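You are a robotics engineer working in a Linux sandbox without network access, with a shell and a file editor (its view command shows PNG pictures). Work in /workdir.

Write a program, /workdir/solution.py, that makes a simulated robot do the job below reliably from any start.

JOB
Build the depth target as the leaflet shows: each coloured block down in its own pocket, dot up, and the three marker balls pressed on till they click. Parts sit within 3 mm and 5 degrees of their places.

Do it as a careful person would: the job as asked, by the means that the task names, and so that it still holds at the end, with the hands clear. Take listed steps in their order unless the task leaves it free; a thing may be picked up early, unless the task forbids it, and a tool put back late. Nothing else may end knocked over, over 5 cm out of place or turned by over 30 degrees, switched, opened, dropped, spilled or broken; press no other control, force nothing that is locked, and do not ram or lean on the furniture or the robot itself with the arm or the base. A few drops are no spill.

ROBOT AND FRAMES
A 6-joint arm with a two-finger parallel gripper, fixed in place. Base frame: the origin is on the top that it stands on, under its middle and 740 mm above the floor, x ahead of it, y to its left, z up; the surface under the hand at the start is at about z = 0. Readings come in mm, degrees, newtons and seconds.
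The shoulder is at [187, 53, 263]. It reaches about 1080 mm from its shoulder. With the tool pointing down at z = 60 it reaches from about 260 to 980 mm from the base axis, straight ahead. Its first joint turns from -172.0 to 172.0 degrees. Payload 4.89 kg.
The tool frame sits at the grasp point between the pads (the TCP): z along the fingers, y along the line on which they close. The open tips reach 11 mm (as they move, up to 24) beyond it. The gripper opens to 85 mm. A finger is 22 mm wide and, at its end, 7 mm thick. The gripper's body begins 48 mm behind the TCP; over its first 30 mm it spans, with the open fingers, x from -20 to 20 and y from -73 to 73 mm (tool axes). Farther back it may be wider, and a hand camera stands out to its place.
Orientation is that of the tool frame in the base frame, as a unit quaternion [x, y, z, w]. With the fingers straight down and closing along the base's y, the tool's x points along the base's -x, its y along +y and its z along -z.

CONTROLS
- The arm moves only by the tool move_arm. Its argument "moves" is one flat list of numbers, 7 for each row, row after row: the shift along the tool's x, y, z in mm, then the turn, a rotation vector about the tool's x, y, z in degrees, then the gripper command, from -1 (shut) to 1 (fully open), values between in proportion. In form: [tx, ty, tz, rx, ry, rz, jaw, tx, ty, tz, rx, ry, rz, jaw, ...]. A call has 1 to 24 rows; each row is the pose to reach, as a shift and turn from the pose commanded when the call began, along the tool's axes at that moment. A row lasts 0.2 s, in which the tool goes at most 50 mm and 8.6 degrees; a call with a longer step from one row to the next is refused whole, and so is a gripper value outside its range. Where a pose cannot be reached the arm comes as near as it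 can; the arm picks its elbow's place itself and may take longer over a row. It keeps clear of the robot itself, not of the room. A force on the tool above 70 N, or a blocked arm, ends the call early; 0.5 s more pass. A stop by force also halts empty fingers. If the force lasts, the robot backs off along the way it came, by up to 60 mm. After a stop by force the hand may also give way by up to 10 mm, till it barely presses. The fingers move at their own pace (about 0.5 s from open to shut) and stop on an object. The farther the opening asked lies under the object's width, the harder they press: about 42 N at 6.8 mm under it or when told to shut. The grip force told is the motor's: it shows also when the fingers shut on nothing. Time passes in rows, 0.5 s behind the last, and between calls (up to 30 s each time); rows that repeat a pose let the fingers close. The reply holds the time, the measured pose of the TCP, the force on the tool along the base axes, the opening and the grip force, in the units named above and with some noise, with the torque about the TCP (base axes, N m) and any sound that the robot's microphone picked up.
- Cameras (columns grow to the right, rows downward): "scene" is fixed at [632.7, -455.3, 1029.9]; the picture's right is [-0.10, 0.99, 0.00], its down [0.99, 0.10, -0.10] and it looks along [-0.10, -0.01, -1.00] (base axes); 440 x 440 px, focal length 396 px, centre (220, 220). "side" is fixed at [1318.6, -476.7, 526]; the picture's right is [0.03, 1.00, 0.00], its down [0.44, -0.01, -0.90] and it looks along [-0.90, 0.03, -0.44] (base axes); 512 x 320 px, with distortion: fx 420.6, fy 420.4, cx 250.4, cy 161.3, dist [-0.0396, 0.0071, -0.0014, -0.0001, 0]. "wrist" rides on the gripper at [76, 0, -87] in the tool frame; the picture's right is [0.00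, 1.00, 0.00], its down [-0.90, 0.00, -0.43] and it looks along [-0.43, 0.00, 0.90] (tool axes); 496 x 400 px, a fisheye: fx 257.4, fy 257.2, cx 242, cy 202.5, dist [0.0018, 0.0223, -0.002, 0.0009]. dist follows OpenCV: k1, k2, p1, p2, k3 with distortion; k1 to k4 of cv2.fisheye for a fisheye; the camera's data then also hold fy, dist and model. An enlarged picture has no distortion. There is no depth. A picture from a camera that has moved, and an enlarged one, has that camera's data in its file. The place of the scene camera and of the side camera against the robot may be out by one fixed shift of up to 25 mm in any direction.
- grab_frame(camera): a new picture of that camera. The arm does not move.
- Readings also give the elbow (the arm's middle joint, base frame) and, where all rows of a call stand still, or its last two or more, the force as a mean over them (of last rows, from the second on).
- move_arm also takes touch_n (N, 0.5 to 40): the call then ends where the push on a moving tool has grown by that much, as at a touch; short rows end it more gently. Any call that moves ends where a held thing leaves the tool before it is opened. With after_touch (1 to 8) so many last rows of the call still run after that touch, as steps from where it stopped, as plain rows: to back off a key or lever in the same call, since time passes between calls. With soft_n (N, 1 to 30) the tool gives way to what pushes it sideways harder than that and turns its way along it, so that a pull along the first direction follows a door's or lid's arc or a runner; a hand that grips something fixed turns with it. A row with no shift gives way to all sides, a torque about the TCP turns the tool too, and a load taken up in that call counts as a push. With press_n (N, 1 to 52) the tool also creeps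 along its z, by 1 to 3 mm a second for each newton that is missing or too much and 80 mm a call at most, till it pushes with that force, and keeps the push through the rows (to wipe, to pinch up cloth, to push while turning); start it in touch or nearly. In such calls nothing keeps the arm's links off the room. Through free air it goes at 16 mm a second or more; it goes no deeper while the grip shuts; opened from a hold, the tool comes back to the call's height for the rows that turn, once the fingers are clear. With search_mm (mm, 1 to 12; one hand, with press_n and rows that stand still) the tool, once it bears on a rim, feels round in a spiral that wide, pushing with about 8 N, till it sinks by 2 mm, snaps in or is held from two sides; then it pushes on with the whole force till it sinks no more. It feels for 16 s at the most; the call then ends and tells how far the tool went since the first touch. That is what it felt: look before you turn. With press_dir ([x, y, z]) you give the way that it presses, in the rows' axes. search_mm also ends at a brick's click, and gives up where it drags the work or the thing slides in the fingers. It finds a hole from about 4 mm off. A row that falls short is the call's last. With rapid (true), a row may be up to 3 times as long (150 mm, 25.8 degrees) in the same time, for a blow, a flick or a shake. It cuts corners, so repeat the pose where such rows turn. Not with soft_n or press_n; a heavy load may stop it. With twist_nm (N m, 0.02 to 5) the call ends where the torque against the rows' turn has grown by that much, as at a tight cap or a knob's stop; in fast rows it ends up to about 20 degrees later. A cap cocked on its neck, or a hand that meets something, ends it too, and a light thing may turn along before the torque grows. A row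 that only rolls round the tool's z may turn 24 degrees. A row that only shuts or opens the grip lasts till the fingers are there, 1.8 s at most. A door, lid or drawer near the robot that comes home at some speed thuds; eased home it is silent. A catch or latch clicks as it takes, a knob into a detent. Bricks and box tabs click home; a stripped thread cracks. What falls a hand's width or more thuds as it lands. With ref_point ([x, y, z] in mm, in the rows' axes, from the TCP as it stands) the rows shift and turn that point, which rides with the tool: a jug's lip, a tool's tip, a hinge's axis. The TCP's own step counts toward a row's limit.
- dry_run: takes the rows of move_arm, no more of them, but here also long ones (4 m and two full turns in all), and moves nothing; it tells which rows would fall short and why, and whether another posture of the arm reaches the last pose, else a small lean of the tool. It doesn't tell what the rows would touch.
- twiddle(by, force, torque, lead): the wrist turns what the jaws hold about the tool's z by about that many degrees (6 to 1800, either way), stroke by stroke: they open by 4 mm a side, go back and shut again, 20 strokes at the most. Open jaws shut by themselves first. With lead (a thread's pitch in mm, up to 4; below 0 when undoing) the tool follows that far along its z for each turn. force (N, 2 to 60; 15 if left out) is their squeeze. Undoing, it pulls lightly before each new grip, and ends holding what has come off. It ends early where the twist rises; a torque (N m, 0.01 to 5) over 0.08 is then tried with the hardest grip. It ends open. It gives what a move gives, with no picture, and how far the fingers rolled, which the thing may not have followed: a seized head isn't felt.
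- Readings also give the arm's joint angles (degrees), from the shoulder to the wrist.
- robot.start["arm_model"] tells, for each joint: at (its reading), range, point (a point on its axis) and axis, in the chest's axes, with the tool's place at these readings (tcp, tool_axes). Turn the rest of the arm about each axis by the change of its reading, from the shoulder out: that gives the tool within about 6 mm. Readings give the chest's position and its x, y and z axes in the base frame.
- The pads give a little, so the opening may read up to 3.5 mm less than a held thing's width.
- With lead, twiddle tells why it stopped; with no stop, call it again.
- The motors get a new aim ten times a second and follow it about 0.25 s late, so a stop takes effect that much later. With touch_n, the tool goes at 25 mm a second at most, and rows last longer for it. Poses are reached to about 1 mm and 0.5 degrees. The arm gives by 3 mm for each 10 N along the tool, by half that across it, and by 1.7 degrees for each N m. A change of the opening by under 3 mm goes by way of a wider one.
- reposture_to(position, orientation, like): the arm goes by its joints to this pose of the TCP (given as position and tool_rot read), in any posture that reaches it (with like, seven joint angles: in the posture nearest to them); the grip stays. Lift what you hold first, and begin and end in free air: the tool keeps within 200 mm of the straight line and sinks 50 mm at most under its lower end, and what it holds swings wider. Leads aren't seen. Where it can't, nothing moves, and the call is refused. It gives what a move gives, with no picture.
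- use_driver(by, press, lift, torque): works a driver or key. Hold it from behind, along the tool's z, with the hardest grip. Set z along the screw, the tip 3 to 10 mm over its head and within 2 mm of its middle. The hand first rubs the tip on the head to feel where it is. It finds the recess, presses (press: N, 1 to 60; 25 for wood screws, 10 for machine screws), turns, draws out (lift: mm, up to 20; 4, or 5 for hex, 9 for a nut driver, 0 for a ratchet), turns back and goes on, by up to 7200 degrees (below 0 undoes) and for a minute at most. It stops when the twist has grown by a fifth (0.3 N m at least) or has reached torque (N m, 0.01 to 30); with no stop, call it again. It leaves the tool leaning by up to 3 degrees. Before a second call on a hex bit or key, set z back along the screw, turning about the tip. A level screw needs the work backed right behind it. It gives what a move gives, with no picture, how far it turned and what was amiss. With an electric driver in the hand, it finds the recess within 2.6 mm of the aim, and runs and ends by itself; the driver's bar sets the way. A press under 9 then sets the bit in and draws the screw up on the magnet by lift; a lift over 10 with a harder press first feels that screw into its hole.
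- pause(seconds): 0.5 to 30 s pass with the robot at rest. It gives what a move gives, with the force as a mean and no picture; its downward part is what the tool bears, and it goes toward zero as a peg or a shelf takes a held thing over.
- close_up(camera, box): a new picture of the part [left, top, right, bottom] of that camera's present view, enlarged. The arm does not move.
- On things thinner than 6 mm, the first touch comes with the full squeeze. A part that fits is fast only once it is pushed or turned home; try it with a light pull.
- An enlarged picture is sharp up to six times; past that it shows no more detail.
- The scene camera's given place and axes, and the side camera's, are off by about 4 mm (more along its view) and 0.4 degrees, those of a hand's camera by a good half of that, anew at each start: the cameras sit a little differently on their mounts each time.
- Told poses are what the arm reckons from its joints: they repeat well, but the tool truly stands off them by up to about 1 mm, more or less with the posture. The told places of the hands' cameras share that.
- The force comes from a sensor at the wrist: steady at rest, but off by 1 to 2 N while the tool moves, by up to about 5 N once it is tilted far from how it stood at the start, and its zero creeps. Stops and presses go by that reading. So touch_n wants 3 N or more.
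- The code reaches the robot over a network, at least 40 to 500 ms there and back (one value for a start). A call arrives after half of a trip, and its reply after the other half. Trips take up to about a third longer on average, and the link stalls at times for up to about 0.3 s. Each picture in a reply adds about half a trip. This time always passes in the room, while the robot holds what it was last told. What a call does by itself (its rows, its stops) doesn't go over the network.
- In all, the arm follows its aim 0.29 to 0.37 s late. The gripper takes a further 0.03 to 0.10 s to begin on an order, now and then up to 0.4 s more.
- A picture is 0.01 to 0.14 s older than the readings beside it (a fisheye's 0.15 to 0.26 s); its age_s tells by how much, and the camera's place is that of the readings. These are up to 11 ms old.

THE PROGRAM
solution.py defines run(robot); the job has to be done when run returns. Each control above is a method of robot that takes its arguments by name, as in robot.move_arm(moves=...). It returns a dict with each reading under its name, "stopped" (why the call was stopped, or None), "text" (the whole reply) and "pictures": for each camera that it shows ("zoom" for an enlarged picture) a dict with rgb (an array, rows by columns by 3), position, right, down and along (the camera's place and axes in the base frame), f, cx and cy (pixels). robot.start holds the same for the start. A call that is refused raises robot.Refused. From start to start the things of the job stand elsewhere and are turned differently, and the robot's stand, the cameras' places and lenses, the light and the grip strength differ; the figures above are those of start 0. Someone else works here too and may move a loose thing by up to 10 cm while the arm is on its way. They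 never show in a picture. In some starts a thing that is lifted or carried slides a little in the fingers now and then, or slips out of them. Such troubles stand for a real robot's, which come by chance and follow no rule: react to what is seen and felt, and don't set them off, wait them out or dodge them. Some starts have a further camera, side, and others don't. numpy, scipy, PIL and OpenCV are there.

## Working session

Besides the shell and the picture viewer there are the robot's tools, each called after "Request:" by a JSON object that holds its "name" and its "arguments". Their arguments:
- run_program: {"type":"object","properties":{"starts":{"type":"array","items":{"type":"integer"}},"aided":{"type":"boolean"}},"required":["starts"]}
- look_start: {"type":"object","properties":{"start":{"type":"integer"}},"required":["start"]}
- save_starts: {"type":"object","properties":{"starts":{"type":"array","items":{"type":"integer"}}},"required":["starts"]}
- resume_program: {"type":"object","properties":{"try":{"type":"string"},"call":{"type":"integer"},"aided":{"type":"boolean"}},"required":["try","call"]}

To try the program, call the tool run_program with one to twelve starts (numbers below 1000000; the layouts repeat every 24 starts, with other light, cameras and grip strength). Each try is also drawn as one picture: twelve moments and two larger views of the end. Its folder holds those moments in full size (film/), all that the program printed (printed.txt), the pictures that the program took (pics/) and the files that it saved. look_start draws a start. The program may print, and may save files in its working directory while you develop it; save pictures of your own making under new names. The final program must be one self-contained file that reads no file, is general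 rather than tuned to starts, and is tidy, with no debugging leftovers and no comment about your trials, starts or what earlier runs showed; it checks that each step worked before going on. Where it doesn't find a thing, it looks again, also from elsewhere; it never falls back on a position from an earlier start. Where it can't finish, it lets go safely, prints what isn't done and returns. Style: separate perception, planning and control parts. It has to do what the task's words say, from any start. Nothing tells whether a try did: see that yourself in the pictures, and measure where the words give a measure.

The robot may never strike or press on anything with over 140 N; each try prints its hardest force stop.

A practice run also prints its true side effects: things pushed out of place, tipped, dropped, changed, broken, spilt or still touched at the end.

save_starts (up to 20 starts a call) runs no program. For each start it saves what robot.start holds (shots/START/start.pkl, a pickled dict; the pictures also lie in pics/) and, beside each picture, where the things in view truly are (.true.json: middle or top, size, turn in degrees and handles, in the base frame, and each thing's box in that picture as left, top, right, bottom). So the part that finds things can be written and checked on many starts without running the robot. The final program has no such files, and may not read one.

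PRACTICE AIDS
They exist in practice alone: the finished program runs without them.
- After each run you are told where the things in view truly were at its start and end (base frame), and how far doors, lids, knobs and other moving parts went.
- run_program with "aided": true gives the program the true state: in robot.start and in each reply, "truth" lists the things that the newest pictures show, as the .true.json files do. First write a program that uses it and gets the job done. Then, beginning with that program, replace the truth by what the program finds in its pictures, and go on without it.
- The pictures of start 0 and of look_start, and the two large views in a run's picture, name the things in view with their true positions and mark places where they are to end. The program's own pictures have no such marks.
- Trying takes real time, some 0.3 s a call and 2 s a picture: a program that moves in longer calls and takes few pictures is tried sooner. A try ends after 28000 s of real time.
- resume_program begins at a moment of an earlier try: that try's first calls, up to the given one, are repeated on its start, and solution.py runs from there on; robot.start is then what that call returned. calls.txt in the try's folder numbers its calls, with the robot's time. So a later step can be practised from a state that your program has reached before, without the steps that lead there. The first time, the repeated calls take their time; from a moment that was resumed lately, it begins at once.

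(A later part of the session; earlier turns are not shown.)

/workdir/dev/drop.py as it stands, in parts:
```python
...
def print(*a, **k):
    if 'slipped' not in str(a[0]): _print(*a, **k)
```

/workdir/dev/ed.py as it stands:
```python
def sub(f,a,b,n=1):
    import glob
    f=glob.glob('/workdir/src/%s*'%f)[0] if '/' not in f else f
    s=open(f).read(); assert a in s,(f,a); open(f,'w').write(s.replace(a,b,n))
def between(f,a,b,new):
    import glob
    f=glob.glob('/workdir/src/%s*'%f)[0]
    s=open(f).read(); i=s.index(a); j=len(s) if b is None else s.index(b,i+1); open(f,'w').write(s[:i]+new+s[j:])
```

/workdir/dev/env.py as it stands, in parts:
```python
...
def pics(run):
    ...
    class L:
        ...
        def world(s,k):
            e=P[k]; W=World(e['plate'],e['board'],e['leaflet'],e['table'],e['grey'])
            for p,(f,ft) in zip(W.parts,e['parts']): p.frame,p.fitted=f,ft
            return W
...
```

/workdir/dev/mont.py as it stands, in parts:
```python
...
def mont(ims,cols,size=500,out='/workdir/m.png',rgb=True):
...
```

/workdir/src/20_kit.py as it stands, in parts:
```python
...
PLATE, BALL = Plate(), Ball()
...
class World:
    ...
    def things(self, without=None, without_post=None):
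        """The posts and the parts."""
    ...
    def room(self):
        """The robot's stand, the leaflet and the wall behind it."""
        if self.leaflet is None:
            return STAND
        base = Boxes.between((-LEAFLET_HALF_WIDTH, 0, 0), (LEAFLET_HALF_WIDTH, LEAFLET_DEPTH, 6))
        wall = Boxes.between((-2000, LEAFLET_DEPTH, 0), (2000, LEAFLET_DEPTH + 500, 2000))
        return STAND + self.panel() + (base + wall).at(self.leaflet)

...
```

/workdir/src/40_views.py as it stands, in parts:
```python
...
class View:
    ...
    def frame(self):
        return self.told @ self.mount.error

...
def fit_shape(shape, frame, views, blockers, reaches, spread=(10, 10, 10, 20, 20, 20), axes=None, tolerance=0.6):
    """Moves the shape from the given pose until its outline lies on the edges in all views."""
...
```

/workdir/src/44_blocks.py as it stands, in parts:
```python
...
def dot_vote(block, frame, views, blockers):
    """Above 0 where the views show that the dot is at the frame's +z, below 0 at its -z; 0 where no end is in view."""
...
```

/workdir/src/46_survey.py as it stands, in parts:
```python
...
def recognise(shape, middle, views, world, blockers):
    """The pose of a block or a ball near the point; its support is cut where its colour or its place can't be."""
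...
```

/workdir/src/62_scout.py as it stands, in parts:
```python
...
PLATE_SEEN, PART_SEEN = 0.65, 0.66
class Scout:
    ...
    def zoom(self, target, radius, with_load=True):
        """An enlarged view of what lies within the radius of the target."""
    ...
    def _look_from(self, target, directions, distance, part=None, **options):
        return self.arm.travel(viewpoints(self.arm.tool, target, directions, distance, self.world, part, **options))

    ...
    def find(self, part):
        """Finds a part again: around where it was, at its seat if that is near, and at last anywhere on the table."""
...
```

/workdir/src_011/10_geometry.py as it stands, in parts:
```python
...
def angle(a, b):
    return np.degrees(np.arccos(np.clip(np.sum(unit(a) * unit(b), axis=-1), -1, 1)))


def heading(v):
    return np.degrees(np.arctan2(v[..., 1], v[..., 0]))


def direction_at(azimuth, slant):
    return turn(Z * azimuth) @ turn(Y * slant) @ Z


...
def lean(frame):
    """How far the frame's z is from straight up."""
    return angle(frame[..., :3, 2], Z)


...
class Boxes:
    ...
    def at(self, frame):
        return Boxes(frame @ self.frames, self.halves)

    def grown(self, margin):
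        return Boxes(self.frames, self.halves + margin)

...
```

```bash
cd /workdir && cat src/54_grasps.py src/60_control.py; cat dev/env.py dev/trace.py dev/drop.py
```

```text
# ======================================================================================================================
# Planning: grasps, and where to take a part
# ======================================================================================================================

APPROACH, LIFT = 50.0, 30.0
JAW_ROOM, TIGHT_JAW_ROOM = 14.0, 7.0
GROUND_GAP, THING_GAP, AMPLE_GAP, SLACK = 1.2, 2.0, 8.0, 1.5
SEAT_LEAN, WORK_LEAN = 24.0, 75.0
NO_WAY = (np.inf, None)


@dataclass(eq=False)
class Grasp:
    """How a part is held: its pose in the tool frame, its width there, and how well the pads lie on it: up to 1,
    and 0 for a rough pinch in which that pose is only a guess."""
    held: np.ndarray
    width: float
    hold: float

    def tool(self, frame):
        """The tool's pose when the part is at this pose."""
        return frame @ inverse(self.held)

    @property
    def slant(self):
        """The angle between the tool and the part's axis; 0 for a grasp straight from its top."""
        return angle(self.held[:3, 2], -Z)


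def grips(shape):
    """The ways to close on a part: axes whose y is the closing line, the width, and a measure of the hold, which takes
    a test of whether spots in the x and z of those axes lie under the pads."""
    if shape is BALL:
        disc = np.vstack([around(np.zeros(2), X[:2], Y[:2], radius, 12)[0] for radius in (3, 4.5, 6, 8, 10)])
        return [(spin, 2 * BALL_RADIUS, lambda under: 2 * under(disc).mean() - 1) for spin in spins(range(0, 180, 20))]
    length = np.arange(BLOCK_CHAMFER + 1 - shape.foot, shape.foot, 2)
    side = grid(np.arange(1 - BLOCK_HALF, BLOCK_HALF - BLOCK_CUT, 2), length)
    ridge, end = grid((-5, 0, 5), length), grid(np.arange(-13, 12, 2), np.arange(-13, 12, 2))
    return [(turn(Z * 0), 2 * BLOCK_HALF, lambda under: under(side).sum() / 95),
            (turn(Z * 90), 2 * BLOCK_HALF, lambda under: under(side).sum() / 95),
            (turn(Z * 45), 2 * BLOCK_HALF * np.sqrt(2), lambda under: under(ridge).sum() / 55),
            (turn(X * 90), 2 * shape.foot, lambda under: under(end).sum() / 150)]


def under_pads(held, tip, spots):
    x, _, z = carry(held, np.insert(spots, 1, 0, axis=1)).T
    return (abs(x) <= PAD_HALF_WIDTH) & (z <= tip) & (z >= tip - PAD_LENGTH)


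@functools.cache
def grasps(shape):
    """All grasps of a part in which the pads get a fair hold and nothing else of the hand touches it."""
    depths = (17, 14, 11, 8, 7, 6, 5) if shape is BALL else np.arange(14, 7 - shape.foot, -2 if shape.foot < 20 else -3)
    asides = (-6, -3, 0, 3, 6) if shape is BALL else (-4, 0, 4)
    found = []
    for axes, width, measure in grips(shape):
        tip, fingers = tip_reach(width), hand_boxes(width + 1)
        for pitch, aside, depth in grid(range(-180, 180, 10), asides, depths):
            place = pose(turn(Y * pitch) @ POINTING_DOWN, (aside, 0, tip - depth))
            hold, held = min(1.0, measure(functools.partial(under_pads, place, tip))), place @ pose(axes.T)
            if hold > 0.33 and (shape is BALL or shape.boxes.at(held).gap(fingers, 2) > 0.2):
                hold -= 0.02 * abs(aside) + 0.004 * abs(depth - (14 if shape is BALL else 8))
                found += [Grasp(pose(spin) @ held, width, hold) for spin in spins((0, 180))]
    return found


def rough_grasps(shape, frame):
    """Pinches of the part at this pose from all sides above it, each with its cost. The part turns as they shut."""
    corners, found = shape.corners @ frame[:3, :3].T, []
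    square = np.array([frame[:3, :3] @ axes[:, 1] * side for axes, _, _ in grips(shape) for side in (1, -1)])
    directions = [-Z] + [direction for direction in axis_directions(300) if direction[2] < -0.5]
    for direction, yaw in itertools.product(directions, range(0, 360, 15)):
        rotation = tool_pointing(yaw, direction)
        _, across, along = (corners @ rotation).T
        width, askew = np.ceil(np.ptp(across)), angle(square, rotation[:, 1]).min()
        cost = min(askew / 25, 2) ** 2 + (angle(direction, -Z) / 50) ** 2
        for aside, depth in grid((-7, 0, 7), (4, 7) if shape is BALL else (-6, 2, 10)):
            if width < JAW_SPAN - TIGHT_JAW_ROOM and depth - along.min() < PAD_LENGTH:
                place = (aside, -across.min() - np.ptp(across) / 2, tip_reach(width) - depth)
                grasp = Grasp(pose(rotation.T @ frame[:3, :3], place), width, 0.0)
                found.append((cost + (abs(aside) - depth) / 15, grasp))
    return found


class Room:
    """Judges how much room the hand has among the things on the table."""

    def __init__(self, ground, things, slack):
        self.ground, self.things = ground.grown(-slack), things.grown(-slack)
        self.reserve = JOINT_RESERVE / (1 + slack)

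    def spare(self, tool, opening):
        """Room beyond the least that the hand needs at this pose, up to an ample amount; below 0 it can't go there."""
        joints = joints_for(tool, self.reserve)
        if joints is None:
            return -np.inf
        fingers = hand_boxes(opening).at(tool)
        spare = 3 * (fingers.gap(self.ground, AMPLE_GAP) - GROUND_GAP)
        if spare >= 0:
            spare = min(spare, fingers.gap(self.things, AMPLE_GAP) - THING_GAP)
        if spare >= 0:
            bulk = CAMERA_BODY.at(tool) + arm_boxes(tool, joints)
            spare = min(spare, bulk.gap(self.ground + self.things, 2 * ROUTE_MARGIN) - ROUTE_MARGIN)
        return spare

    def crowding(self, tool, width, jaw_room):
        """The cost of little room where the hand takes or leaves a part: it comes, closes or opens, and lifts."""
        spare, opening, back = np.inf, min(width + jaw_room, JAW_SPAN), -APPROACH * tool[:3, 2]
        for offset, jaws in ((0, opening), (0, width), (back, opening), (0.4 * back, opening), (LIFT * Z, width)):
            spare = min(spare, self.spare(shifted(tool, offset + 0 * Z), jaws))
            if spare < 0:
                return np.inf
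        return 1.5 * (1 - spare / (AMPLE_GAP - THING_GAP)) ** 2


def ranked(options, judge, slack=0.15):
    """Yields (cost, result), the cheapest first. Options are (cost, item); judge gives an item's further cost and its
    result, and is asked only as far as needed."""
    queue = sorted((cost, number, False, item) for number, (cost, item) in enumerate(options) if cost < np.inf)
    while queue:
        cost, number, judged, item = heapq.heappop(queue)
        if judged:
            yield cost + slack, item
        else:
            further, result = judge(item)
            if further < np.inf:
                heapq.heappush(queue, (cost + further - slack, number, True, result))


def leading_on(choices, onward, wanted, limit):
    """Of the first choices from which there is a way on, the cheapest with that way's cost."""
    totals = ((cost + onward(item), item) for cost, item in itertools.islice(choices, limit))
    found = itertools.islice((total for total in totals if total[0] < np.inf), wanted)
    return min(found, key=lambda total: total[0], default=NO_WAY)


def lean_cost(degrees):
    return np.where(degrees < WORK_LEAN - 3, (degrees / 50) ** 2, np.inf)


def resting_poses(shape, upright):
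    """How a part can rest on a level surface, up to a turn about the vertical."""
    if upright:
        rotations = [np.eye(3)]
    elif shape is BALL:
        rotations = turn(Y * BALL_LYING) @ spins(range(0, 360, 5))
    else:
        rotations = [swing(normal, -Z) for normal in shape.normals[:5]]
    return [pose(rotation, -lowest(shape, pose(rotation)) * Z) for rotation in rotations]


class Planner:
    """Decides how to grasp a part and where to take it: to its seat, or first to a free spot on the board, from which
    it can be grasped better. Each choice comes as (cost, result), or as NO_WAY. The slack is taken off the margins."""

    def __init__(self, world, part, tool, slack=0.0):
        self.world, self.part, self.tool, self.slack = world, part, tool, slack
        self.room = Room(world.ground(), world.things(part) + world.room(), slack)
        self.room_at_seat = Room(world.ground(), world.things(part, part.post) + world.room(), slack)

    def spots(self):
        """Free spots on the board, each with its cost."""
        world = self.world
        spots = carry(world.board, raised(grid(*(np.arange(35 - half, half - 34, 15) for half in BOARD_HALF)), 0))
        free = (self.room.things + PLATE.slab.at(world.plate)).distance(spots + 10 * Z)
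        reach = np.linalg.norm((spots - SHOULDER)[:, :2], axis=1)
        costs = (np.maximum(85 - free, 0) / 25) ** 2 + (np.maximum(abs(reach - 610) - 140, 0) / 80) ** 2
        costs += np.linalg.norm(spots - self.part.frame[:3, 3], axis=1) / 1000
        chosen = []
        for cost, spot in sorted(zip(costs[free > 40], spots[free > 40]), key=lambda item: item[0]):
            if len(chosen) < 8 and all(np.linalg.norm(spot - other) > 40 for _, other in chosen):
                chosen.append((cost, spot))
        return chosen

    def _places(self, grasp, options, room):
        costed = [(cost + effort(self.tool, grasp.tool(frame), room.reserve) / 800, frame) for cost, frame in options]
        return ranked(costed, lambda frame: (room.crowding(grasp.tool(frame), grasp.width, TIGHT_JAW_ROOM), frame))

    def _on_board(self, grasp, rest):
        """Yields poses on free spots of the board that are this one over a level surface, turned about the vertical."""
        options = [(cost, level_pose(*spot, yaw) @ rest) for cost, spot in self.spots for yaw in range(0, 360, 30)]
        return self._places(grasp, options, self.room)

    def seat(self, grasp):
        """The part's pose in its seat."""
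        if grasp.slant > SEAT_LEAN or grasp.width > 2 * BLOCK_HALF or not grasp.hold:
            return NO_WAY
        frames = self.world.plate @ self.part.seat @ pose(spins(range(0, 360, 20) if self.part.is_ball else [0]))
        return next(self._places(grasp, [(0, frame) for frame in frames], self.room_at_seat), NO_WAY)

    def resting_places(self, grasp, upright):
        """Yields poses in which to set the part down, standing or lying."""
        rest = min(resting_poses(self.part.shape, upright), key=lambda rest: grasp.tool(rest)[2, 2])
        tool = grasp.tool(rest)
        if angle(tool[:3, 2], -Z) < WORK_LEAN and hand_boxes(grasp.width).at(tool).lowest() > GROUND_GAP - self.slack:
            yield from self._on_board(grasp, rest)

    def _with_room(self, frame, options):
        """Of (cost, grasp) options, yields those that the hand has room for, each with the opening to come with."""
        def judge(grasp):
            tool = grasp.tool(frame)
            if any(max(difference(tool, missed)) < 18 for missed in self.part.missed):
                return NO_WAY
            cost = self.room.crowding(tool, grasp.width, JAW_ROOM)
            tight = self.room.crowding(tool, grasp.width, TIGHT_JAW_ROOM) + 0.5 if cost > 0.5 else np.inf
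            opening = grasp.width + (JAW_ROOM if cost < tight else TIGHT_JAW_ROOM)
            return min(cost, tight), (grasp, min(opening, JAW_SPAN))

        return ranked(options, judge)

    def _grasps(self, frame, slant_cost):
        """Yields the grasps of the part at this pose, each with the opening to come with."""
        everything = grasps(self.part.shape)
        helds = np.array([grasp.held for grasp in everything])
        tools = frame @ inverse(helds)
        leans, turns = angle(tools[:, :3, 2], -Z), angle(tools[:, :3, 0], self.tool[:3, 0])
        costs = 2 * (1 - np.array([grasp.hold for grasp in everything])) + (leans / 50) ** 2 + turns / 1500
        costs += slant_cost(angle(helds[:, :3, 2], -Z))
        return self._with_room(frame, zip(np.where(leans < WORK_LEAN, costs, np.inf), everything))

    def grasp_to_seat(self, frame):
        choices = self._grasps(frame, lambda slant: np.where(slant < SEAT_LEAN - 3, slant / 20, np.inf))
        return leading_on(choices, lambda choice: self.seat(choice[0])[0], 8, 400)

    def grasp_to_stand(self, frame):
        choices = self._grasps(frame, lean_cost)
        return leading_on(choices, lambda choice: next(self.resting_places(choice[0], True), NO_WAY)[0], 3, 80)

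    def grasp_to_lay(self, frame):
        choices = self._grasps(frame, lambda slant: lean_cost(abs(slant - 90)))
        return leading_on(choices, lambda choice: next(self.resting_places(choice[0], False), NO_WAY)[0], 3, 200)

    def rough_grasp(self):
        """A pinch with which to get the part out of a tight place and the opening to come with, or None."""
        return next(self._with_room(self.part.frame, rough_grasps(self.part.shape, self.part.frame)), NO_WAY)[1]

    def grasp(self):
        """The grasp with which to take the part now and the opening to come with, or None."""
        fallback = None
        for choose, bound in ((self.grasp_to_seat, 3.5), (self.grasp_to_stand, 7.0), (self.grasp_to_lay, 4.0)):
            cost, choice = choose(self.part.frame)
            if cost < bound and not (choose == self.grasp_to_lay and self.part.laid and fallback):
                return choice
            fallback = fallback or choice
        return fallback

    def resting_place(self, grasp):
        """Where to set the held part down so that it can be grasped better: standing, lying, or just as it is held."""
        later = Planner(self.world, self.part, self.tool)
        for upright, onward in ((True, later.grasp_to_seat), (False, later.grasp_to_stand)) if grasp.hold else ():
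            for cost_on in (lambda frame: onward(frame)[0], lambda frame: 0):
                frame = leading_on(self.resting_places(grasp, upright), cost_on, 1 if upright else 4, 24)[1]
                if frame is not None:
                    return frame
        as_held = pose((self.tool @ grasp.held)[:3, :3])
        fingertips = hand_boxes(grasp.width).at(grasp.tool(as_held)).lowest()
        height = max(-lowest(self.part.shape, as_held), GROUND_GAP - fingertips)
        return next(self._on_board(grasp, shifted(as_held, height * Z)), NO_WAY)[1]


def choose_grasp(world, part, tool):
    """A grasp and its opening: with full margins, else with slack, else a rough one; None where the hand needs room."""
    choice = Planner(world, part, tool).grasp()
    if choice is None and len(part.missed) < 3:
        planner = Planner(world, part, tool, SLACK)
        choice = planner.grasp() or planner.rough_grasp()
    return choice


def in_the_way(world, part, tool):
    """The neighbour to take away so that the part can be grasped: one that frees it, else the nearest; or None."""
    def gap(other):
        return other.shape.boxes.at(other.frame).gap(part.shape.boxes.at(part.frame))

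    def frees(other):
        rest = replace(world, parts=[each for each in world.parts if each is not other])
        return Planner(rest, part, tool).grasp() is not None

    others = [other for other in world.parts
              if other is not part and other.frame is not None and not (other.is_ball and other.fitted)]
    near = [other for other in sorted(others, key=gap) if gap(other) < 35 and Planner(world, other, tool).grasp()]
    return next(itertools.chain(filter(frees, near), near), None)



# ======================================================================================================================
# Control: the arm
# ======================================================================================================================

MAX_ROWS = 24


class Trouble(Exception):
    """A step didn't work; the text says how."""


def backed(tool, distance):
    """The tool's pose drawn back along its fingers."""
    return shifted(tool, -distance * tool[:3, 2])


class Arm:
    """The robot's controls in terms of poses. Rows are reckoned from the measured pose, so errors don't add up."""

    def __init__(self, robot, world):
        self.robot, self.world = robot, world
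        self.opening, self.part, self.grasp, self.clicked = JAW_SPAN, None, None, False
        self._note(robot.start)

    def _note(self, reply):
        self.reply = reply
        self.tool = pose(Rotation.from_quat(reply["tool_rot"]).as_matrix(), reply["position"])
        self.width = max(0, min(round(reply["grip_width"]), JAW_SPAN))
        for sound in re.findall("snap|click|pop", str(reply.get("heard"))):
            self.clicked = sound != "pop"

    @property
    def load(self):
        """The held part in the tool frame."""
        return Boxes() if self.part is None else self.part.shape.boxes.at(self.grasp.held)

    def move(self, poses, **options):
        """One call through the poses. Returns why it was stopped, or None."""
        relative = inverse(self.tool) @ np.array(poses)
        jaw = np.full(len(poses), np.clip(2 * self.opening / JAW_SPAN - 1, -1, 1))
        rows = np.column_stack([relative[:, :3, 3], turn_vector(relative[:, :3, :3]), jaw])
        try:
            self._note(self.robot.move_arm(moves=rows.ravel().tolist(), **options))
        except self.robot.Refused as refusal:
            raise Trouble(f"a move was refused: {refusal}") from refusal
        if self.part is not None and self.width < self.grasp.width / 2:
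            self.part.frame, self.part = self.tool @ self.grasp.held, None
            raise Trouble("it slipped out of the fingers")
        return self.reply["stopped"]

    def still_holds(self):
        """Gives the fingers time to shut, and tells whether the part is still between them."""
        with contextlib.suppress(Trouble):
            self.move([self.tool] * 3)
        return self.part is not None

    def follow(self, legs):
        """Travels through free air, resting briefly at each corner."""
        poses = [tool for poses in legs for tool in poses + 2 * poses[-1:]][:-1]
        for first in range(0, len(poses), MAX_ROWS):
            stopped = self.move(poses[first:first + MAX_ROWS])
            if stopped:
                raise Trouble(f"the arm was stopped on its way: {stopped}")

    def go_straight(self, goal, step=ROW_SHIFT):
        self.follow([straight(self.tool, goal, step)])

    def travel(self, goals, opening=None):
        """Goes to the first of the goals to which there is a clear route; tells whether there was one."""
        for goal in itertools.islice(goals, 6):
            legs = route(self.tool, goal, self.world, opening or self.width, self.load, self.part)
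            if legs:
                self.follow(legs)
                return True
        return False

    def feel(self, goal, force, step):
        """Goes slowly towards the goal; tells whether a touch ended that."""
        poses = straight(self.tool, goal, step)
        return any(self.move(poses[first:first + MAX_ROWS], touch_n=force) for first in range(0, len(poses), MAX_ROWS))

    def press(self, force, direction, rows=6, **options):
        """Pushes along a direction with a force for some rows."""
        return self.move([self.tool] * rows, press_n=force, press_dir=(direction @ self.tool[:3, :3]).tolist(),
                         **options)

    def set_opening(self, opening):
        self.opening = opening
        self.move([self.tool] * 2)
import sys;sys.path.insert(0,'/workdir/dev');from mont import *;import pickle,json,glob,time,build
exec(build.source())
np.set_printoptions(precision=2,suppress=True,linewidth=170)
def load(s):
    d=pickle.load(open(glob.glob('/workdir/runs/00[78]_start%s/data.pkl'%s)[0],'rb')); m=Mount()
    for e in d['log']:
        e['view']=View(e['pic'],Mount()) if e['tag']=='scene' else View(e['pic'],m,hand_boxes(e['width']).grown(2).at(e['tool']))
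    d['mount']=m; d['by']=lambda tag:[e['view'] for e in d['log'] if e['tag']==tag]
    t=d['truth']['target plate']; d['plate']=level_pose(*t["centre"][:2],28,t['yaw'])
    d['parts']={}
    for e in d['log']:
        if not isinstance(e['tag'],str): d['parts'].setdefault((e['tag'][1]['name'],*e['tag'][1]['centre']),(e['tag'][1],[]))[1].append(e['view'])
    return d
DS=[0,2,4,6,11,14,17,19,20,22,23]
def draw(view,items,k=2,blockers=None):
    im=cv2.resize(np.clip(view.image,0,255).astype(np.uint8),None,fx=k,fy=k,interpolation=cv2.INTER_CUBIC)
    for shape,frame in items:
        p,w,s=view.outline(shape,frame,blockers or Boxes())
        for q,sg in zip(view.project(p)*k-0.5,s): cv2.circle(im,tuple(int(v*16) for v in q),20,{0:(255,0,255),1:(255,0,0),-1:(0,255,255)}[int(sg)],-1,cv2.LINE_AA,4)
    return im
def pics(run):
    P=pickle.load(open('/workdir/runs/%s/pics.pkl'%run,'rb'))
    class L:
        def __len__(s): return len(P)
        def raw(s,k): return P[k]
        def __getitem__(s,k):
            e=P[k]; v=View({**e['pic'],'rgb':cv2.imdecode(e['pic']['rgb'],1)},Mount(e['error'] if k>9 or k==0 else P[-1]['error']),Boxes(*e['hand'])); v.e=e; return v
        def world(s,k):
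            e=P[k]; W=World(e['plate'],e['board'],e['leaflet'],e['table'],e['grey'])
            for p,(f,ft) in zip(W.parts,e['parts']): p.frame,p.fitted=f,ft
            return W
    return L()


import pickle as _pickle, time as _time, traceback as _tb, json as _json
_LOG = open('log.txt', 'w'); _PICS = []; _STATE = {}
def _log(*a): print(*a, file=_LOG, flush=True)
def _f(v):
    if isinstance(v, Fit): return 'Fit(%.2f %s)' % (v.support, _f(v.frame))
    if isinstance(v, Part): return v.name
    if isinstance(v, (Block, Ball)): return v.colour
    if isinstance(v, Grasp): return 'Grasp(w%.0f slant%.1f hold%.2f at %s)' % (v.width, v.slant, v.hold, v.held[:3, 3].round(1))
    if isinstance(v, np.ndarray) and v.shape == (4, 4): return '[%.1f %.1f %.1f yaw%.1f lean%.1f]' % (*v[:3, 3], heading(v[:3, 0]), lean(v))
    if isinstance(v, np.ndarray): return str(v.round(1)) if v.size < 8 else 'arr'
    if isinstance(v, (float, np.floating)): return '%.2f' % v
    if isinstance(v, (tuple, list)): return '(' + ' '.join(_f(x) for x in v[:5]) + ')'
    if isinstance(v, View): return 'v%d' % v.number
    if isinstance(v, (str, int, bool, np.bool_, type(None))): return str(v)
    return '.'
_depth = [0]
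def _traced(f, name, enter):
    def g(*a, **k):
        head = '  ' * _depth[0] + name + ' ' + ' '.join(s for s in map(_f, a) if s != '.')
        if enter: _log(head); _depth[0] += 1
        t0 = _time.process_time()
        try: r = f(*a, **k)
        except Trouble as e:
            if enter: _depth[0] -= 1
            _log('  ' * _depth[0] + name, 'TROUBLE', e); raise
        if enter:
            _depth[0] -= 1
            if r is not None: _log('  ' * _depth[0] + '  =>', _f(r))
        else: _log(head, '->', _f(r), '%.1fs' % (_time.process_time() - t0))
        return r
    return g
for _n in ('find_plate', 'find_board', 'find_leaflet', 'calibrate', 'recognise', 'fit_held', 'refit_plate', 'candidates', 'choose_grasp', 'in_the_way'):
    globals()[_n] = _traced(globals()[_n], _n, False)
for _c in (Scout, Fitter):
    for _n, _m in list(vars(_c).items()):
        if callable(_m) and _n not in ('__init__', '_view', 'wide', 'zoom', 'blockers', '_look_from', '_carry_over', '_over', '_lookout', '_release', '_withdraw', 'measure_held', 'check_plate', '_line_up', '_is_home', '_close_on', '_put'):
            setattr(_c, _n, _traced(_m, _n, True))
for _n in ('rough_grasp', 'resting_place'): setattr(Planner, _n, _traced(getattr(Planner, _n), 'plan.' + _n, False))
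_fs = fit_shape
def _confirm(self, part, _c=Scout.confirm):
    globals()['fit_shape'] = _traced(_fs, 'fit_shape', False)
    try: return _c(self, part)
    finally: globals()['fit_shape'] = _fs
Scout.confirm = _confirm
def _review(self, _c=Scout.review):
    globals()['fit_shape'] = (lambda *a, **k: (_traced(_fs, 'review_fit', False) if a[4] == (3, 2, 1.5, 1) else _fs)(*a, **k))
    try: return _c(self)
    finally: globals()['fit_shape'] = _fs
Scout.review = _review
_vinit = View.__init__
def _vi(self, picture, mount, hand=Boxes()):
    _vinit(self, picture, mount, hand); self.number = len(_PICS); a = _STATE['arm']; w = a.world
    _PICS.append(dict(pic={**picture, 'rgb': cv2.imencode('.png', picture['rgb'])[1]}, hand=(hand.frames, hand.halves), tool=a.tool, width=a.width, error=mount.error.copy(),
        held=None if a.part is None else (w.parts.index(a.part), a.grasp.held), plate=w.plate, board=w.board, leaflet=w.leaflet, table=w.table, grey=w.grey,
        parts=[(p.frame, p.fitted) for p in w.parts], truth=_STATE.get('truth')))
View.__init__ = _vi
_ainit = Arm.__init__
def _ai(self, *a): _ainit(self, *a); _STATE['arm'] = self
Arm.__init__ = _ai
class _Robot:
    def __init__(self, robot): self._r = robot; self.start = robot.start; self.Refused = robot.Refused; self.n = 0
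    def __getattr__(self, name):
        def call(**k):
            r = getattr(self._r, name)(**k); self.n += 1
            if r.get('pictures'): _STATE['truth'] = r.get('truth')
            else:
                opts = {a: b for a, b in k.items() if a not in ('moves', 'press_dir')}
                extra = {a: b for a, b in r.items() if a not in ('stopped', 'text', 'time_s', 'position', 'tool_rot', 'contact_force', 'torque', 'grip_width', 'grip_force', 'joint angles', 'elbow', 'chest position', 'chest axes', 'pictures', 'truth', 'mean force') and 'joints allow' not in a and 'stopped in' not in a}
                plain = not (opts or r['stopped'] or extra)
                _log('  ' * _depth[0] + ('. ' if plain else '* ') + '#%d t%.0f rows%d' % (self.n, r['time_s'], len(k.get('moves', ())) // 7), opts or '', r['position'], 'F', r.get('mean force') or r['contact_force'], 'w', r['grip_width'], r['grip_force'], (r['stopped'] or '')[:60], extra or '')
            return r
        return call
_run = run
def run(robot):
    try: _run(_Robot(robot))
    except Exception: _log(_tb.format_exc()); print(_tb.format_exc()[-600:])
    finally: _pickle.dump(_PICS, open('pics.pkl', 'wb'))

_rng = [None]; _dropped = set(); _armed = [False]
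_cts = Fitter._carry_to_seat
def _cts2(self, part):
    if _rng[0] is None: _rng[0] = np.random.default_rng(int(abs(self.scout.mount.error[:3, 3]).sum() * 1e6))
    k = self.world.parts.index(part)
    _armed[0] = part not in _dropped and _rng[0].random() < (0.2 if k < 3 else 0.65)
    try: return _cts(self, part)
    finally: _armed[0] = False
Fitter._carry_to_seat = _cts2
_follow = Arm.follow
def _follow2(self, legs):
    if not (_armed[0] and self.part is not None): return _follow(self, legs)
    _armed[0] = False; _dropped.add(self.part)
    poses = [t for p in legs for t in p + 2 * p[-1:]] + 3 * legs[-1][-1:]
    over = [k for k, t in enumerate(poses[:-3]) if np.all(abs(carry(inverse(self.world.plate), t[:3, 3])[:2]) < PLATE_HALF + 15)]
    k = int(_rng[0].choice(over))
    first = max(0, k - 12)
    for a in range(0, first, 24): self.move(poses[a:min(a + 24, first)])
    rel = inverse(self.tool) @ np.array(poses[first:k + 3])
    jaw = np.full(len(rel), -1.0); jaw[k - first:] = 2 * (self.grasp.width + 8) / 85 - 1
    self._note(self.robot.move_arm(moves=np.column_stack([rel[:, :3, 3], turn_vector(rel[:, :3, :3]), jaw]).ravel().tolist()))
    _log('DROP', self.part.name, carry(inverse(self.world.plate), self.tool[:3, 3]).round())
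    self.move([self.tool] * 4)
    raise Trouble('harness: not dropped')
Arm.follow = _follow2
_print = print
def print(*a, **k):
    if 'slipped' not in str(a[0]): _print(*a, **k)
```

```bash
cd /workdir && grep -n "DROP\|TROUBLE" runs/014_start6/log.txt | head -20; awk '/DROP teal/{f=1} f{print NR": "$0}' runs/014_start6/log.txt | grep -v '^\S* *\. #' | head -40 | cut -c1-200
cat > /tmp/a.py <<'E'
exec(open('dev/env.py').read())
P=pics('014_start6')
mont([cv2.resize(np.clip(P[k].image,0,255).astype(np.uint8),(400,400)) for k in range(101,109)],4,400)
E
python /tmp/a.py
```

```text
326:DROP purple block [-75. -75. 121.]
328:  _carry_to_seat TROUBLE it slipped out of the fingers
329:advance TROUBLE it slipped out of the fingers
396:DROP green block [-90. -30. 120.]
398:  _carry_to_seat TROUBLE it slipped out of the fingers
399:advance TROUBLE it slipped out of the fingers
466:DROP teal block [ 91. -26. 118.]
468:  _carry_to_seat TROUBLE it slipped out of the fingers
469:advance TROUBLE it slipped out of the fingers
558:  find TROUBLE it is nowhere to be seen
559:recover TROUBLE it is nowhere to be seen
602:  find TROUBLE it is nowhere to be seen
603:recover TROUBLE it is nowhere to be seen
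647:  find TROUBLE it is nowhere to be seen
648:recover TROUBLE it is nowhere to be seen
692:  find TROUBLE it is nowhere to be seen
693:recover TROUBLE it is nowhere to be seen
735:  find TROUBLE it is nowhere to be seen
736:recover TROUBLE it is nowhere to be seen
778:  find TROUBLE it is nowhere to be seen
466: DROP teal block [ 91. -26. 118.]
468:   _carry_to_seat TROUBLE it slipped out of the fingers
469: advance TROUBLE it slipped out of the fingers
470: recover 
473:   find teal block
476:     _try_places teal block (v99 v100) [ 335.2 -414.4   25. ] ([ 336.1 -414.7   33.4])
477:       candidates teal (v99 v100) [ 335.2 -414.4   25. ] -> ([ 334.7 -417.5   40.4] [ 331.8 -414.7   75.4] [ 331.8 -411.8  100.4]) 0.1s
478:       recognise teal [ 336.1 -414.7   33.4] (v99 v100) -> Fit(0.89 [335.6 -415.4 39.4 yaw46.0 lean67.4]) 0.7s
479:       inspect teal block [ 335.6 -415.4   39.4]
481:         recognise teal [ 335.6 -415.4   39.4] (v101) -> Fit(0.96 [338.8 -415.6 38.9 yaw-49.3 lean52.9]) 0.4s
483:         recognise teal [ 338.8 -415.6   38.9] (v101 v102) -> Fit(0.92 [336.8 -414.4 39.9 yaw42.5 lean53.2]) 0.5s
485:         recognise teal [ 336.8 -414.4   39.9] (v101 v102 v103) -> Fit(0.93 [335.9 -415.4 38.1 yaw-46.0 lean66.1]) 0.9s
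487:         recognise teal [ 335.9 -415.4   38.1] (v101 v102 v103 v104) -> Fit(0.83 [336.9 -414.6 40.0 yaw42.7 lean53.5]) 1.1s
488:         => False
489:       recognise teal [ 334.7 -417.5   40.4] (v99 v100) -> Fit(0.88 [335.6 -415.4 39.4 yaw45.9 lean67.4]) 0.5s
490:       inspect teal block [ 335.6 -415.4   39.4]
492:         recognise teal [ 335.6 -415.4   39.4] (v105) -> Fit(0.90 [336.0 -415.9 43.5 yaw47.4 lean54.3]) 0.3s
494:         recognise teal [ 336.  -415.9   43.5] (v105 v106) -> Fit(0.94 [336.4 -413.4 39.9 yaw50.9 lean53.0]) 0.7s
496:         recognise teal [ 336.4 -413.4   39.9] (v105 v106 v107) -> Fit(0.95 [336.5 -413.4 39.8 yaw-43.0 lean53.0]) 0.9s
498:         recognise teal [ 336.5 -413.4   39.8] (v105 v106 v107 v108) -> Fit(0.95 [336.5 -413.4 39.8 yaw-43.0 lean53.1]) 1.2s
499:         => False
500:       recognise teal [ 331.8 -414.7   75.4] (v99 v100) -> Fit(0.60 [333.8 -417.2 54.2 yaw-1.9 lean79.2]) 0.6s
501:       recognise teal [ 331.8 -411.8  100.4] (v99 v100) -> Fit(0.48 [327.8 -416.6 89.8 yaw43.1 lean78.6]) 0.6s
502:       inspect teal block [ 331.8 -414.7   75.4]
504:         recognise teal [ 331.8 -414.7   75.4] (v109) -> Fit(0.66 [325.2 -429.3 59.9 yaw97.5 lean85.6]) 0.4s
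506:         recognise teal [ 331.8 -414.7   75.4] (v109 v110) -> Fit(0.42 [332.2 -426.8 60.2 yaw91.3 lean117.7]) 0.6s
508:         recognise teal [ 331.8 -414.7   75.4] (v109 v110 v111) -> Fit(0.40 [327.3 -423.8 64.4 yaw-135.5 lean119.7]) 0.9s
510:         recognise teal [ 331.8 -414.7   75.4] (v109 v110 v111 v112) -> Fit(0.37 [332.6 -426.0 59.1 yaw-32.1 lean118.9]) 1.1s
511:         => False
512:       inspect teal block [ 331.8 -411.8  100.4]
514:         recognise teal [ 331.8 -411.8  100.4] (v113) -> Fit(0.60 [319.9 -408.2 76.2 yaw136.1 lean96.4]) 0.5s
516:         recognise teal [ 331.8 -411.8  100.4] (v113 v114) -> Fit(0.23 [321.1 -420.6 106.7 yaw31.0 lean85.9]) 0.5s
517:         => False
518:       => False
519:     survey 
525:       => ((v115 v116 v118 v120) (v117 v119))
526:     _try_places teal block (v115 v116 v118 v120)
527:       candidates teal (v115 v116 v118 v120) None -> ([ 334.7 -417.5   40.4] [ 329.  -420.3   75.4] [ 317.7 -417.5  100.4]) 0.5s
528:       recognise teal [ 334.7 -417.5   40.4] (v115 v116 v118 v120) -> Fit(0.68 [335.4 -415.8 39.3 yaw52.9 lean67.6]) 0.9s
529:       inspect teal block [ 335.4 -415.8   39.3]
```

View /workdir/m.png

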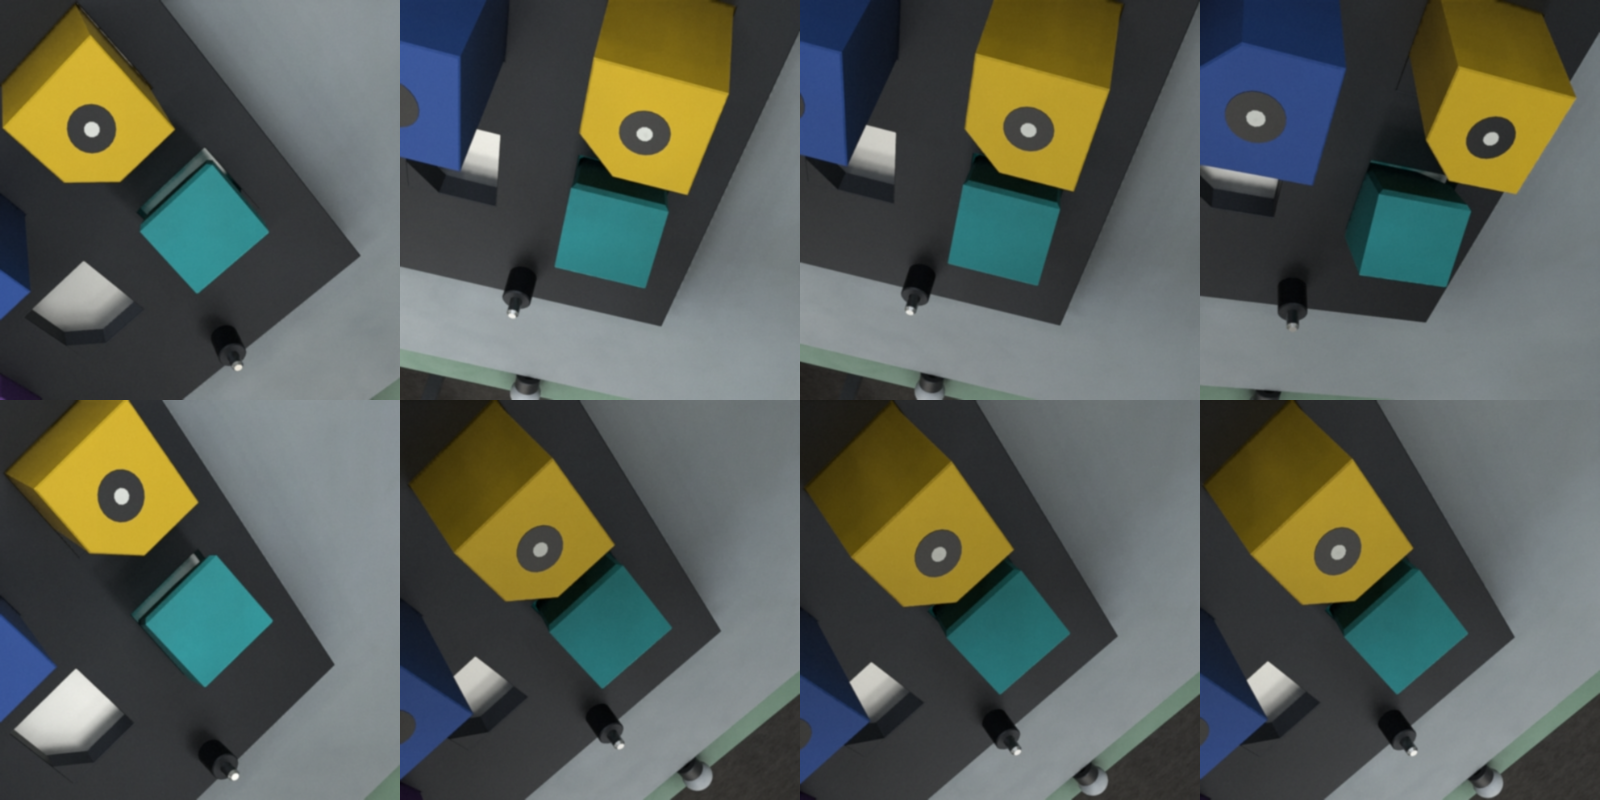

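```bash
cd /workdir && cat > /tmp/e.py <<'E'
exec(open('dev/ed.py').read())
between('62','    def inspect(self','    def find(self','''    def _look_anew(self, part, middle, views, preferred):
        """Goes to see the part from a side that none of the views has; tells whether there is one."""
        all_round = [direction_at(azimuth, 30) for azimuth in range(0, 360, 30)]
        for directions, apart in ((preferred, 15), (all_round, 40), (all_round, 15)):
            fresh = [way for way in directions if all(angle(way, view.eye - middle) > apart for view in views)]
            if fresh and self._look_from(middle, fresh, 230, part):
                return True
        return False

    def inspect(self, part, middle):
        """Measures a part near a point from close by and from several sides; tells whether it is there."""
        views, blockers, at_ends, seen = [], self.blockers(part), [], False
        while len(views) < 4 and self._look_anew(part, middle, views, at_ends):
            views.append(self.zoom(middle, 66))
            fit = recognise(part.shape, middle, views, self.world, blockers)
            seen, at_ends = fit.support > PART_SEEN, []
            if seen:
                middle = fit.frame[:3, 3]
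                if not part.is_ball and dot_vote(part.shape, fit.frame, views, blockers) == 0:
                    at_ends = [direction_at(heading(fit.frame[:3, 2]) + side, 45) for side in (0, 180, 25, 205)]
            if len(views) > 1 and (fit.support < 0.35 or (seen and not at_ends)):
                break
        if seen:
            part.frame = fit.frame
        return seen

''')
E
cat dev/ed.py; sed -n 1,110p src/50_routes.py; sed -n 312,345p runs/014_start1/log.txt | grep -v '^ *\. #' | cut -c1-190
```

```text
def sub(f,a,b,n=1):
    import glob
    f=glob.glob('/workdir/src/%s*'%f)[0] if '/' not in f else f
    s=open(f).read(); assert a in s,(f,a); open(f,'w').write(s.replace(a,b,n))
def between(f,a,b,new):
    import glob
    f=glob.glob('/workdir/src/%s*'%f)[0]
    s=open(f).read(); i=s.index(a); j=len(s) if b is None else s.index(b,i+1); open(f,'w').write(s[:i]+new+s[j:])

# ======================================================================================================================
# Planning: routes and viewpoints
# ======================================================================================================================

ROW_SHIFT, ROW_TURN = 45.0, 8.0
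TRAVEL_LEVEL = 110.0
ROUTE_MARGIN = 10.0
JOINT_COST = np.array([1.5, 2.0, 1.5, 1.0, 1.0, 0.5])


def tool_pointing(yaw, direction=-Z):
    """Tool orientation with the camera's side at this yaw, swung from straight down to point in the direction."""
    return swing(-Z, direction) @ turn(Z * yaw) @ POINTING_DOWN


def moving_boxes(tool, opening, load=Boxes()):
    """The arm, the hand and its load (given in the tool frame) at a tool pose; None where it is out of reach."""
    joints = joints_for(tool)
    if joints is None:
        return None
    return (hand_boxes(opening) + CAMERA_BODY + load).at(tool) + arm_boxes(tool, joints)


def clearance(tool, opening, obstacles, load=Boxes()):
    boxes = moving_boxes(tool, opening, load)
    return -np.inf if boxes is None else boxes.gap(obstacles)


def effort(a, b, reserve=JOINT_RESERVE):
    """A measure of the arm's way between two tool poses."""
    start, goal = joints_for(a), joints_for(b, reserve)
    return np.inf if goal is None else 0.0 if start is None else abs(goal - start) @ JOINT_COST


def straight(a, b, step=ROW_SHIFT, winding=0):
    """Tool poses from a (left out) to b, close enough for rows; the lean and the yaw change evenly."""
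    leans = [turn_vector(swing(-Z, frame[:3, 2])) for frame in (a, b)]
    yaws = [heading(turn(-vector) @ frame[:3, 0]) for vector, frame in zip(leans, (a, b))]
    spin = wrap(yaws[1] - yaws[0]) + 360 * winding
    rotation = np.hypot(1.2 * np.linalg.norm(leans[1] - leans[0]), spin) + 0.3 * np.linalg.norm(leans[1] - leans[0])
    count = max(1, int(np.ceil(max(np.linalg.norm(b[:3, 3] - a[:3, 3]) / step, rotation / ROW_TURN))))
    t = np.arange(1, count + 1)[:, None] / count
    rotations = turn(leans[0] + t * (leans[1] - leans[0])) @ turn(Z * (yaws[0] + t * spin)) @ POINTING_DOWN
    return list(pose(rotations, a[:3, 3] + t * (b[:3, 3] - a[:3, 3])))


def leg(a, b, step):
    """The straight way that the joints can follow without meeting a limit, or None."""
    for winding in (0, 1, -1):
        poses = straight(a, b, step, winding)
        joints = [joints_for(tool) for tool in poses]
        if all(j is not None for j in joints):
            start = joints_for(a)
            track = np.array(joints if start is None else [start] + joints)
            if abs(np.diff(track, axis=0)).max(initial=0) < 45:
                return poses
    return None


def lifted(tool, opening, load, level):
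    """The pose raised until all of the hand is above the level, and drawn in if the arm is too short for that."""
    rise = max(0.0, level - (hand_boxes(opening) + CAMERA_BODY + load).at(tool).lowest())
    inward = unit((SHOULDER - tool[:3, 3]) * (1, 1, 0))
    poses = [shifted(tool, Z * rise + inward * back) for back in (0, 10, 25, 50, 90)]
    return next((p for p in poses if joints_for(p, JOINT_RESERVE / 2) is not None), poses[0])


def route(start, goal, world, opening, load=Boxes(), without=None, step=ROW_SHIFT):
    """Legs of tool poses that lead clear of everything: up, across above the parts, and down. None if there is none."""
    obstacles = world.obstacles(without)
    ends = [gap for gap in (clearance(tool, opening, obstacles, load) for tool in (start, goal)) if gap > -np.inf]
    margin = min(ROUTE_MARGIN, min(ends, default=0) - 1.5)
    middle = (start[:3, 3] + goal[:3, 3]) / 2 if world.plate is None else world.plate[:3, 3]
    for level, detour in itertools.product((TRAVEL_LEVEL, 170, 290), (False, True)):
        up, over = (lifted(tool, opening, load, level) for tool in (start, goal))
        stops = [start, up, over, goal]
        if detour:
            stops[2:2] = [pose(tool[:3, :3], (*middle[:2], max(up[2, 3], over[2, 3]))) for tool in (up, over)]
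        legs = [leg(a, b, step) for a, b in zip(stops, stops[1:]) if b is goal or max(difference(a, b)) > 1]
        if all(poses is not None for poses in legs):
            if all(clearance(tool, opening, obstacles, load) > margin for poses in legs for tool in poses):
                return legs
    return None


def viewpoints(start, target, directions, distance, world, part=None, yaws=range(0, 360, 30), sight=13.0):
    """Tool poses, the nearest first, at which the hand's camera has a free view of the target from one of the
    directions. The target then lies `sight` degrees off the tool's axis, towards the fingers."""
    options = []
    for direction, yaw in itertools.product(directions, yaws):
        level = tool_pointing(yaw)
        rotation = swing(level @ turn(-Y * sight) @ Z, -direction) @ level
        tool = pose(rotation, target + distance * direction - rotation @ CAMERA_MOUNT[:3, 3])
        options.append((effort(start, tool) + angle(rotation[:, 2], -Z), tool, direction))
    obstacles, blockers = world.obstacles(), world.things(part) + world.panel()
    probes = target + np.vstack([np.zeros(3), 14 * grid([-1, 1], [-1, 1], [0])])
    found = []
    for cost, tool, direction in sorted(options, key=lambda option: option[0]):
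        if cost < np.inf and clearance(tool, JAW_SPAN, obstacles) > 2 * ROUTE_MARGIN:
            if part is None or not blockers.hide(target + distance * direction, probes).any():
                yield tool
            else:
                found.append(tool)
    yield from found

        recognise blue [ 614.1 -146.8   38.2] (v66 v67 v68 v69) -> Fit(0.91 [614.1 -146.8 38.2 yaw179.7 lean113.5]) 1.5s
        => False
      => False
    survey 
      => ((v70 v71 v73 v75) (v72 v74))
    _try_places blue block (v70 v71 v73 v75)
      candidates blue (v70 v71 v73 v75) None -> ([ 615.9 -156.5   22. ]) 0.5s
      recognise blue [ 615.9 -156.5   22. ] (v70 v71 v73 v75) -> Fit(0.77 [614.5 -148.6 36.1 yaw178.6 lean113.5]) 1.0s
      inspect blue block [ 614.5 -148.6   36.1]
        recognise blue [ 614.5 -148.6   36.1] (v76) -> Fit(0.91 [614.2 -145.7 38.9 yaw77.1 lean66.5]) 0.4s
        recognise blue [ 614.2 -145.7   38.9] (v76 v77) -> Fit(0.90 [614.7 -146.6 37.8 yaw179.4 lean113.8]) 0.9s
        recognise blue [ 614.7 -146.6   37.8] (v76 v77 v78) -> Fit(0.90 [614.6 -146.6 37.7 yaw179.3 lean113.8]) 1.2s
        recognise blue [ 614.6 -146.6   37.7] (v76 v77 v78 v79) -> Fit(0.90 [614.6 -146.6 37.7 yaw179.0 lean113.8]) 1.5s
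        => False
      => False
  find TROUBLE it is nowhere to be seen
recover TROUBLE it is nowhere to be seen
recover 
  find blue block
    survey 
```

```bash
cd /workdir && python /tmp/e.py && python - <<'E'
exec(open('dev/ed.py').read())
sub('62','''        if seen:
            part.frame = fit.frame
        return seen
''','''        if not seen or len(views) < 2:
            return False
        part.frame = fit.frame
        return True
''')
E
for l in 777 864; do sed -n "$((l-7)),$((l+16))p" runs/014_start2/log.txt | grep -v '^ *\. #' | cut -c1-200; echo ----; done
cat > /tmp/a.py <<'E'
exec(open('dev/env.py').read())
import re,os
votes=[]
for run in sorted(glob.glob('runs/01[24]_start*')):
    run=os.path.basename(run); P=pics(run); L=open('runs/%s/log.txt'%run).read().split('\n')
    for i,l in enumerate(L):
        if l.strip().startswith('confirm') and 'block' in l:
            m=re.search(r'\(v(\d+)\).*Fit\(([\d.]+)',L[i+1])
            if not m or float(m[2])<0.66: continue
            k=int(m[1]); W=P.world(k); part=[p for p in W.parts if p.name in l][0]
            bl=W.things(part).grown(2)+W.room()+PLATE.slab.grown(-1).at(W.plate)
            v=[P[k]]; f=fit_shape(part.shape,part.frame,v,bl,(2,1.5,1,1),(1,1,0.3,1,1,2))
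            d=dot_vote(part.shape,f.frame,v,bl); votes.append((d,lean(f.frame)))
            if d<0 or (d==0 and lean(f.frame)<20): print(run,k,part.name,round(d,2),round(lean(f.frame)),round(f.support,2))
print(len(votes))
E
python /tmp/a.py
```

```text
advance ball for the tall post
  _pick ball for the tall post
    choose_grasp ball for the tall post [592.5 -562.7 153.5 yaw118.4 lean160.2] -> (Grasp(w19 slant90.0 hold0.77 at [ 0.   0.  18.4]) 33.00) 0.9s
    confirm ball for the tall post
      fit_shape grey [566.8 -585.3 19.4 yaw-32.7 lean88.0] (v158) (2 1.50 1 1) (1 1 0.30 1 1) -> Fit(0.00 [566.8 -585.3 19.4 yaw-32.7 lean88.0]) 0.0s
      => False
  _pick TROUBLE it is no longer where it was
advance TROUBLE it is no longer where it was
recover 
  find ball for the tall post
    _try_places ball for the tall post (v159 v160) [ 566.8 -585.3   25. ] ([ 539.7 -565.    89.2])
      candidates grey (v159 v160) [ 566.8 -585.3   25. ] -> ([ 566.8 -585.3   22. ] [ 645.6 -734.1   22. ] [ 554.7 -439.2   74.9] [ 600.9 -477.8   74.8] [ 588.5 -479.7   99.8]) 0.2s
      recognise grey [ 539.7 -565.    89.2] (v159 v160) -> Fit(0.47 [540.9 -562.0 71.5 yaw-29.6 lean96.6]) 0.3s
      recognise grey [ 566.8 -585.3   22. ] (v159 v160) -> Fit(0.79 [566.6 -585.2 17.2 yaw149.1 lean91.3]) 0.3s
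      inspect ball for the tall post [ 566.6 -585.2   17.2]
        recognise grey [ 566.6 -585.2   17.2] (v161) -> Fit(0.83 [569.1 -584.8 15.5 yaw-31.2 lean83.2]) 0.2s
        recognise grey [ 569.1 -584.8   15.5] (v161 v162) -> Fit(0.82 [567.0 -586.1 19.4 yaw-31.5 lean83.4]) 0.3s
----
advance ball for the middle post
  _pick ball for the middle post
    choose_grasp ball for the middle post [539.9 -563.7 151.1 yaw133.2 lean178.8] -> (Grasp(w19 slant0.0 hold1.00 at [ 0.   0.  10.4]) 33.00) 0.1s
    confirm ball for the middle post
      fit_shape grey [780.4 -458.0 28.2 yaw-38.9 lean0.3] (v175) (2 1.50 1 1) (1 1 0.30 1 1) -> Fit(0.19 [780.9 -457.6 28.3 yaw-38.9 lean0.8]) 0.0s
      => False
  _pick TROUBLE it is no longer where it was
advance TROUBLE it is no longer where it was
recover 
  find ball for the middle post
    _try_places ball for the middle post (v176 v177) [ 780.4 -458.    25. ] ()
      candidates grey (v176 v177) [ 780.4 -458.    25. ] -> ([ 844.1 -505.5   22. ] [ 785.4 -433.    22. ] [ 834.1 -483.    22. ] [ 862.9 -505.5   22. ] [ 616.3 -468.6   75.6]) 0.1s
      recognise grey [ 844.1 -505.5   22. ] (v176 v177) -> Fit(0.72 [843.8 -505.0 22.0 yaw-143.4 lean2.3]) 0.3s
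      inspect ball for the middle post [ 843.8 -505.    22. ]
        recognise grey [ 843.8 -505.    22. ] (v178) -> Fit(0.91 [843.6 -503.4 24.1 yaw85.1 lean1.0]) 0.2s
        recognise grey [ 843.6 -503.4   24.1] (v178 v179) -> Fit(0.88 [841.1 -503.6 28.6 yaw144.9 lean0.4]) 0.3s
        => True
----
408
```

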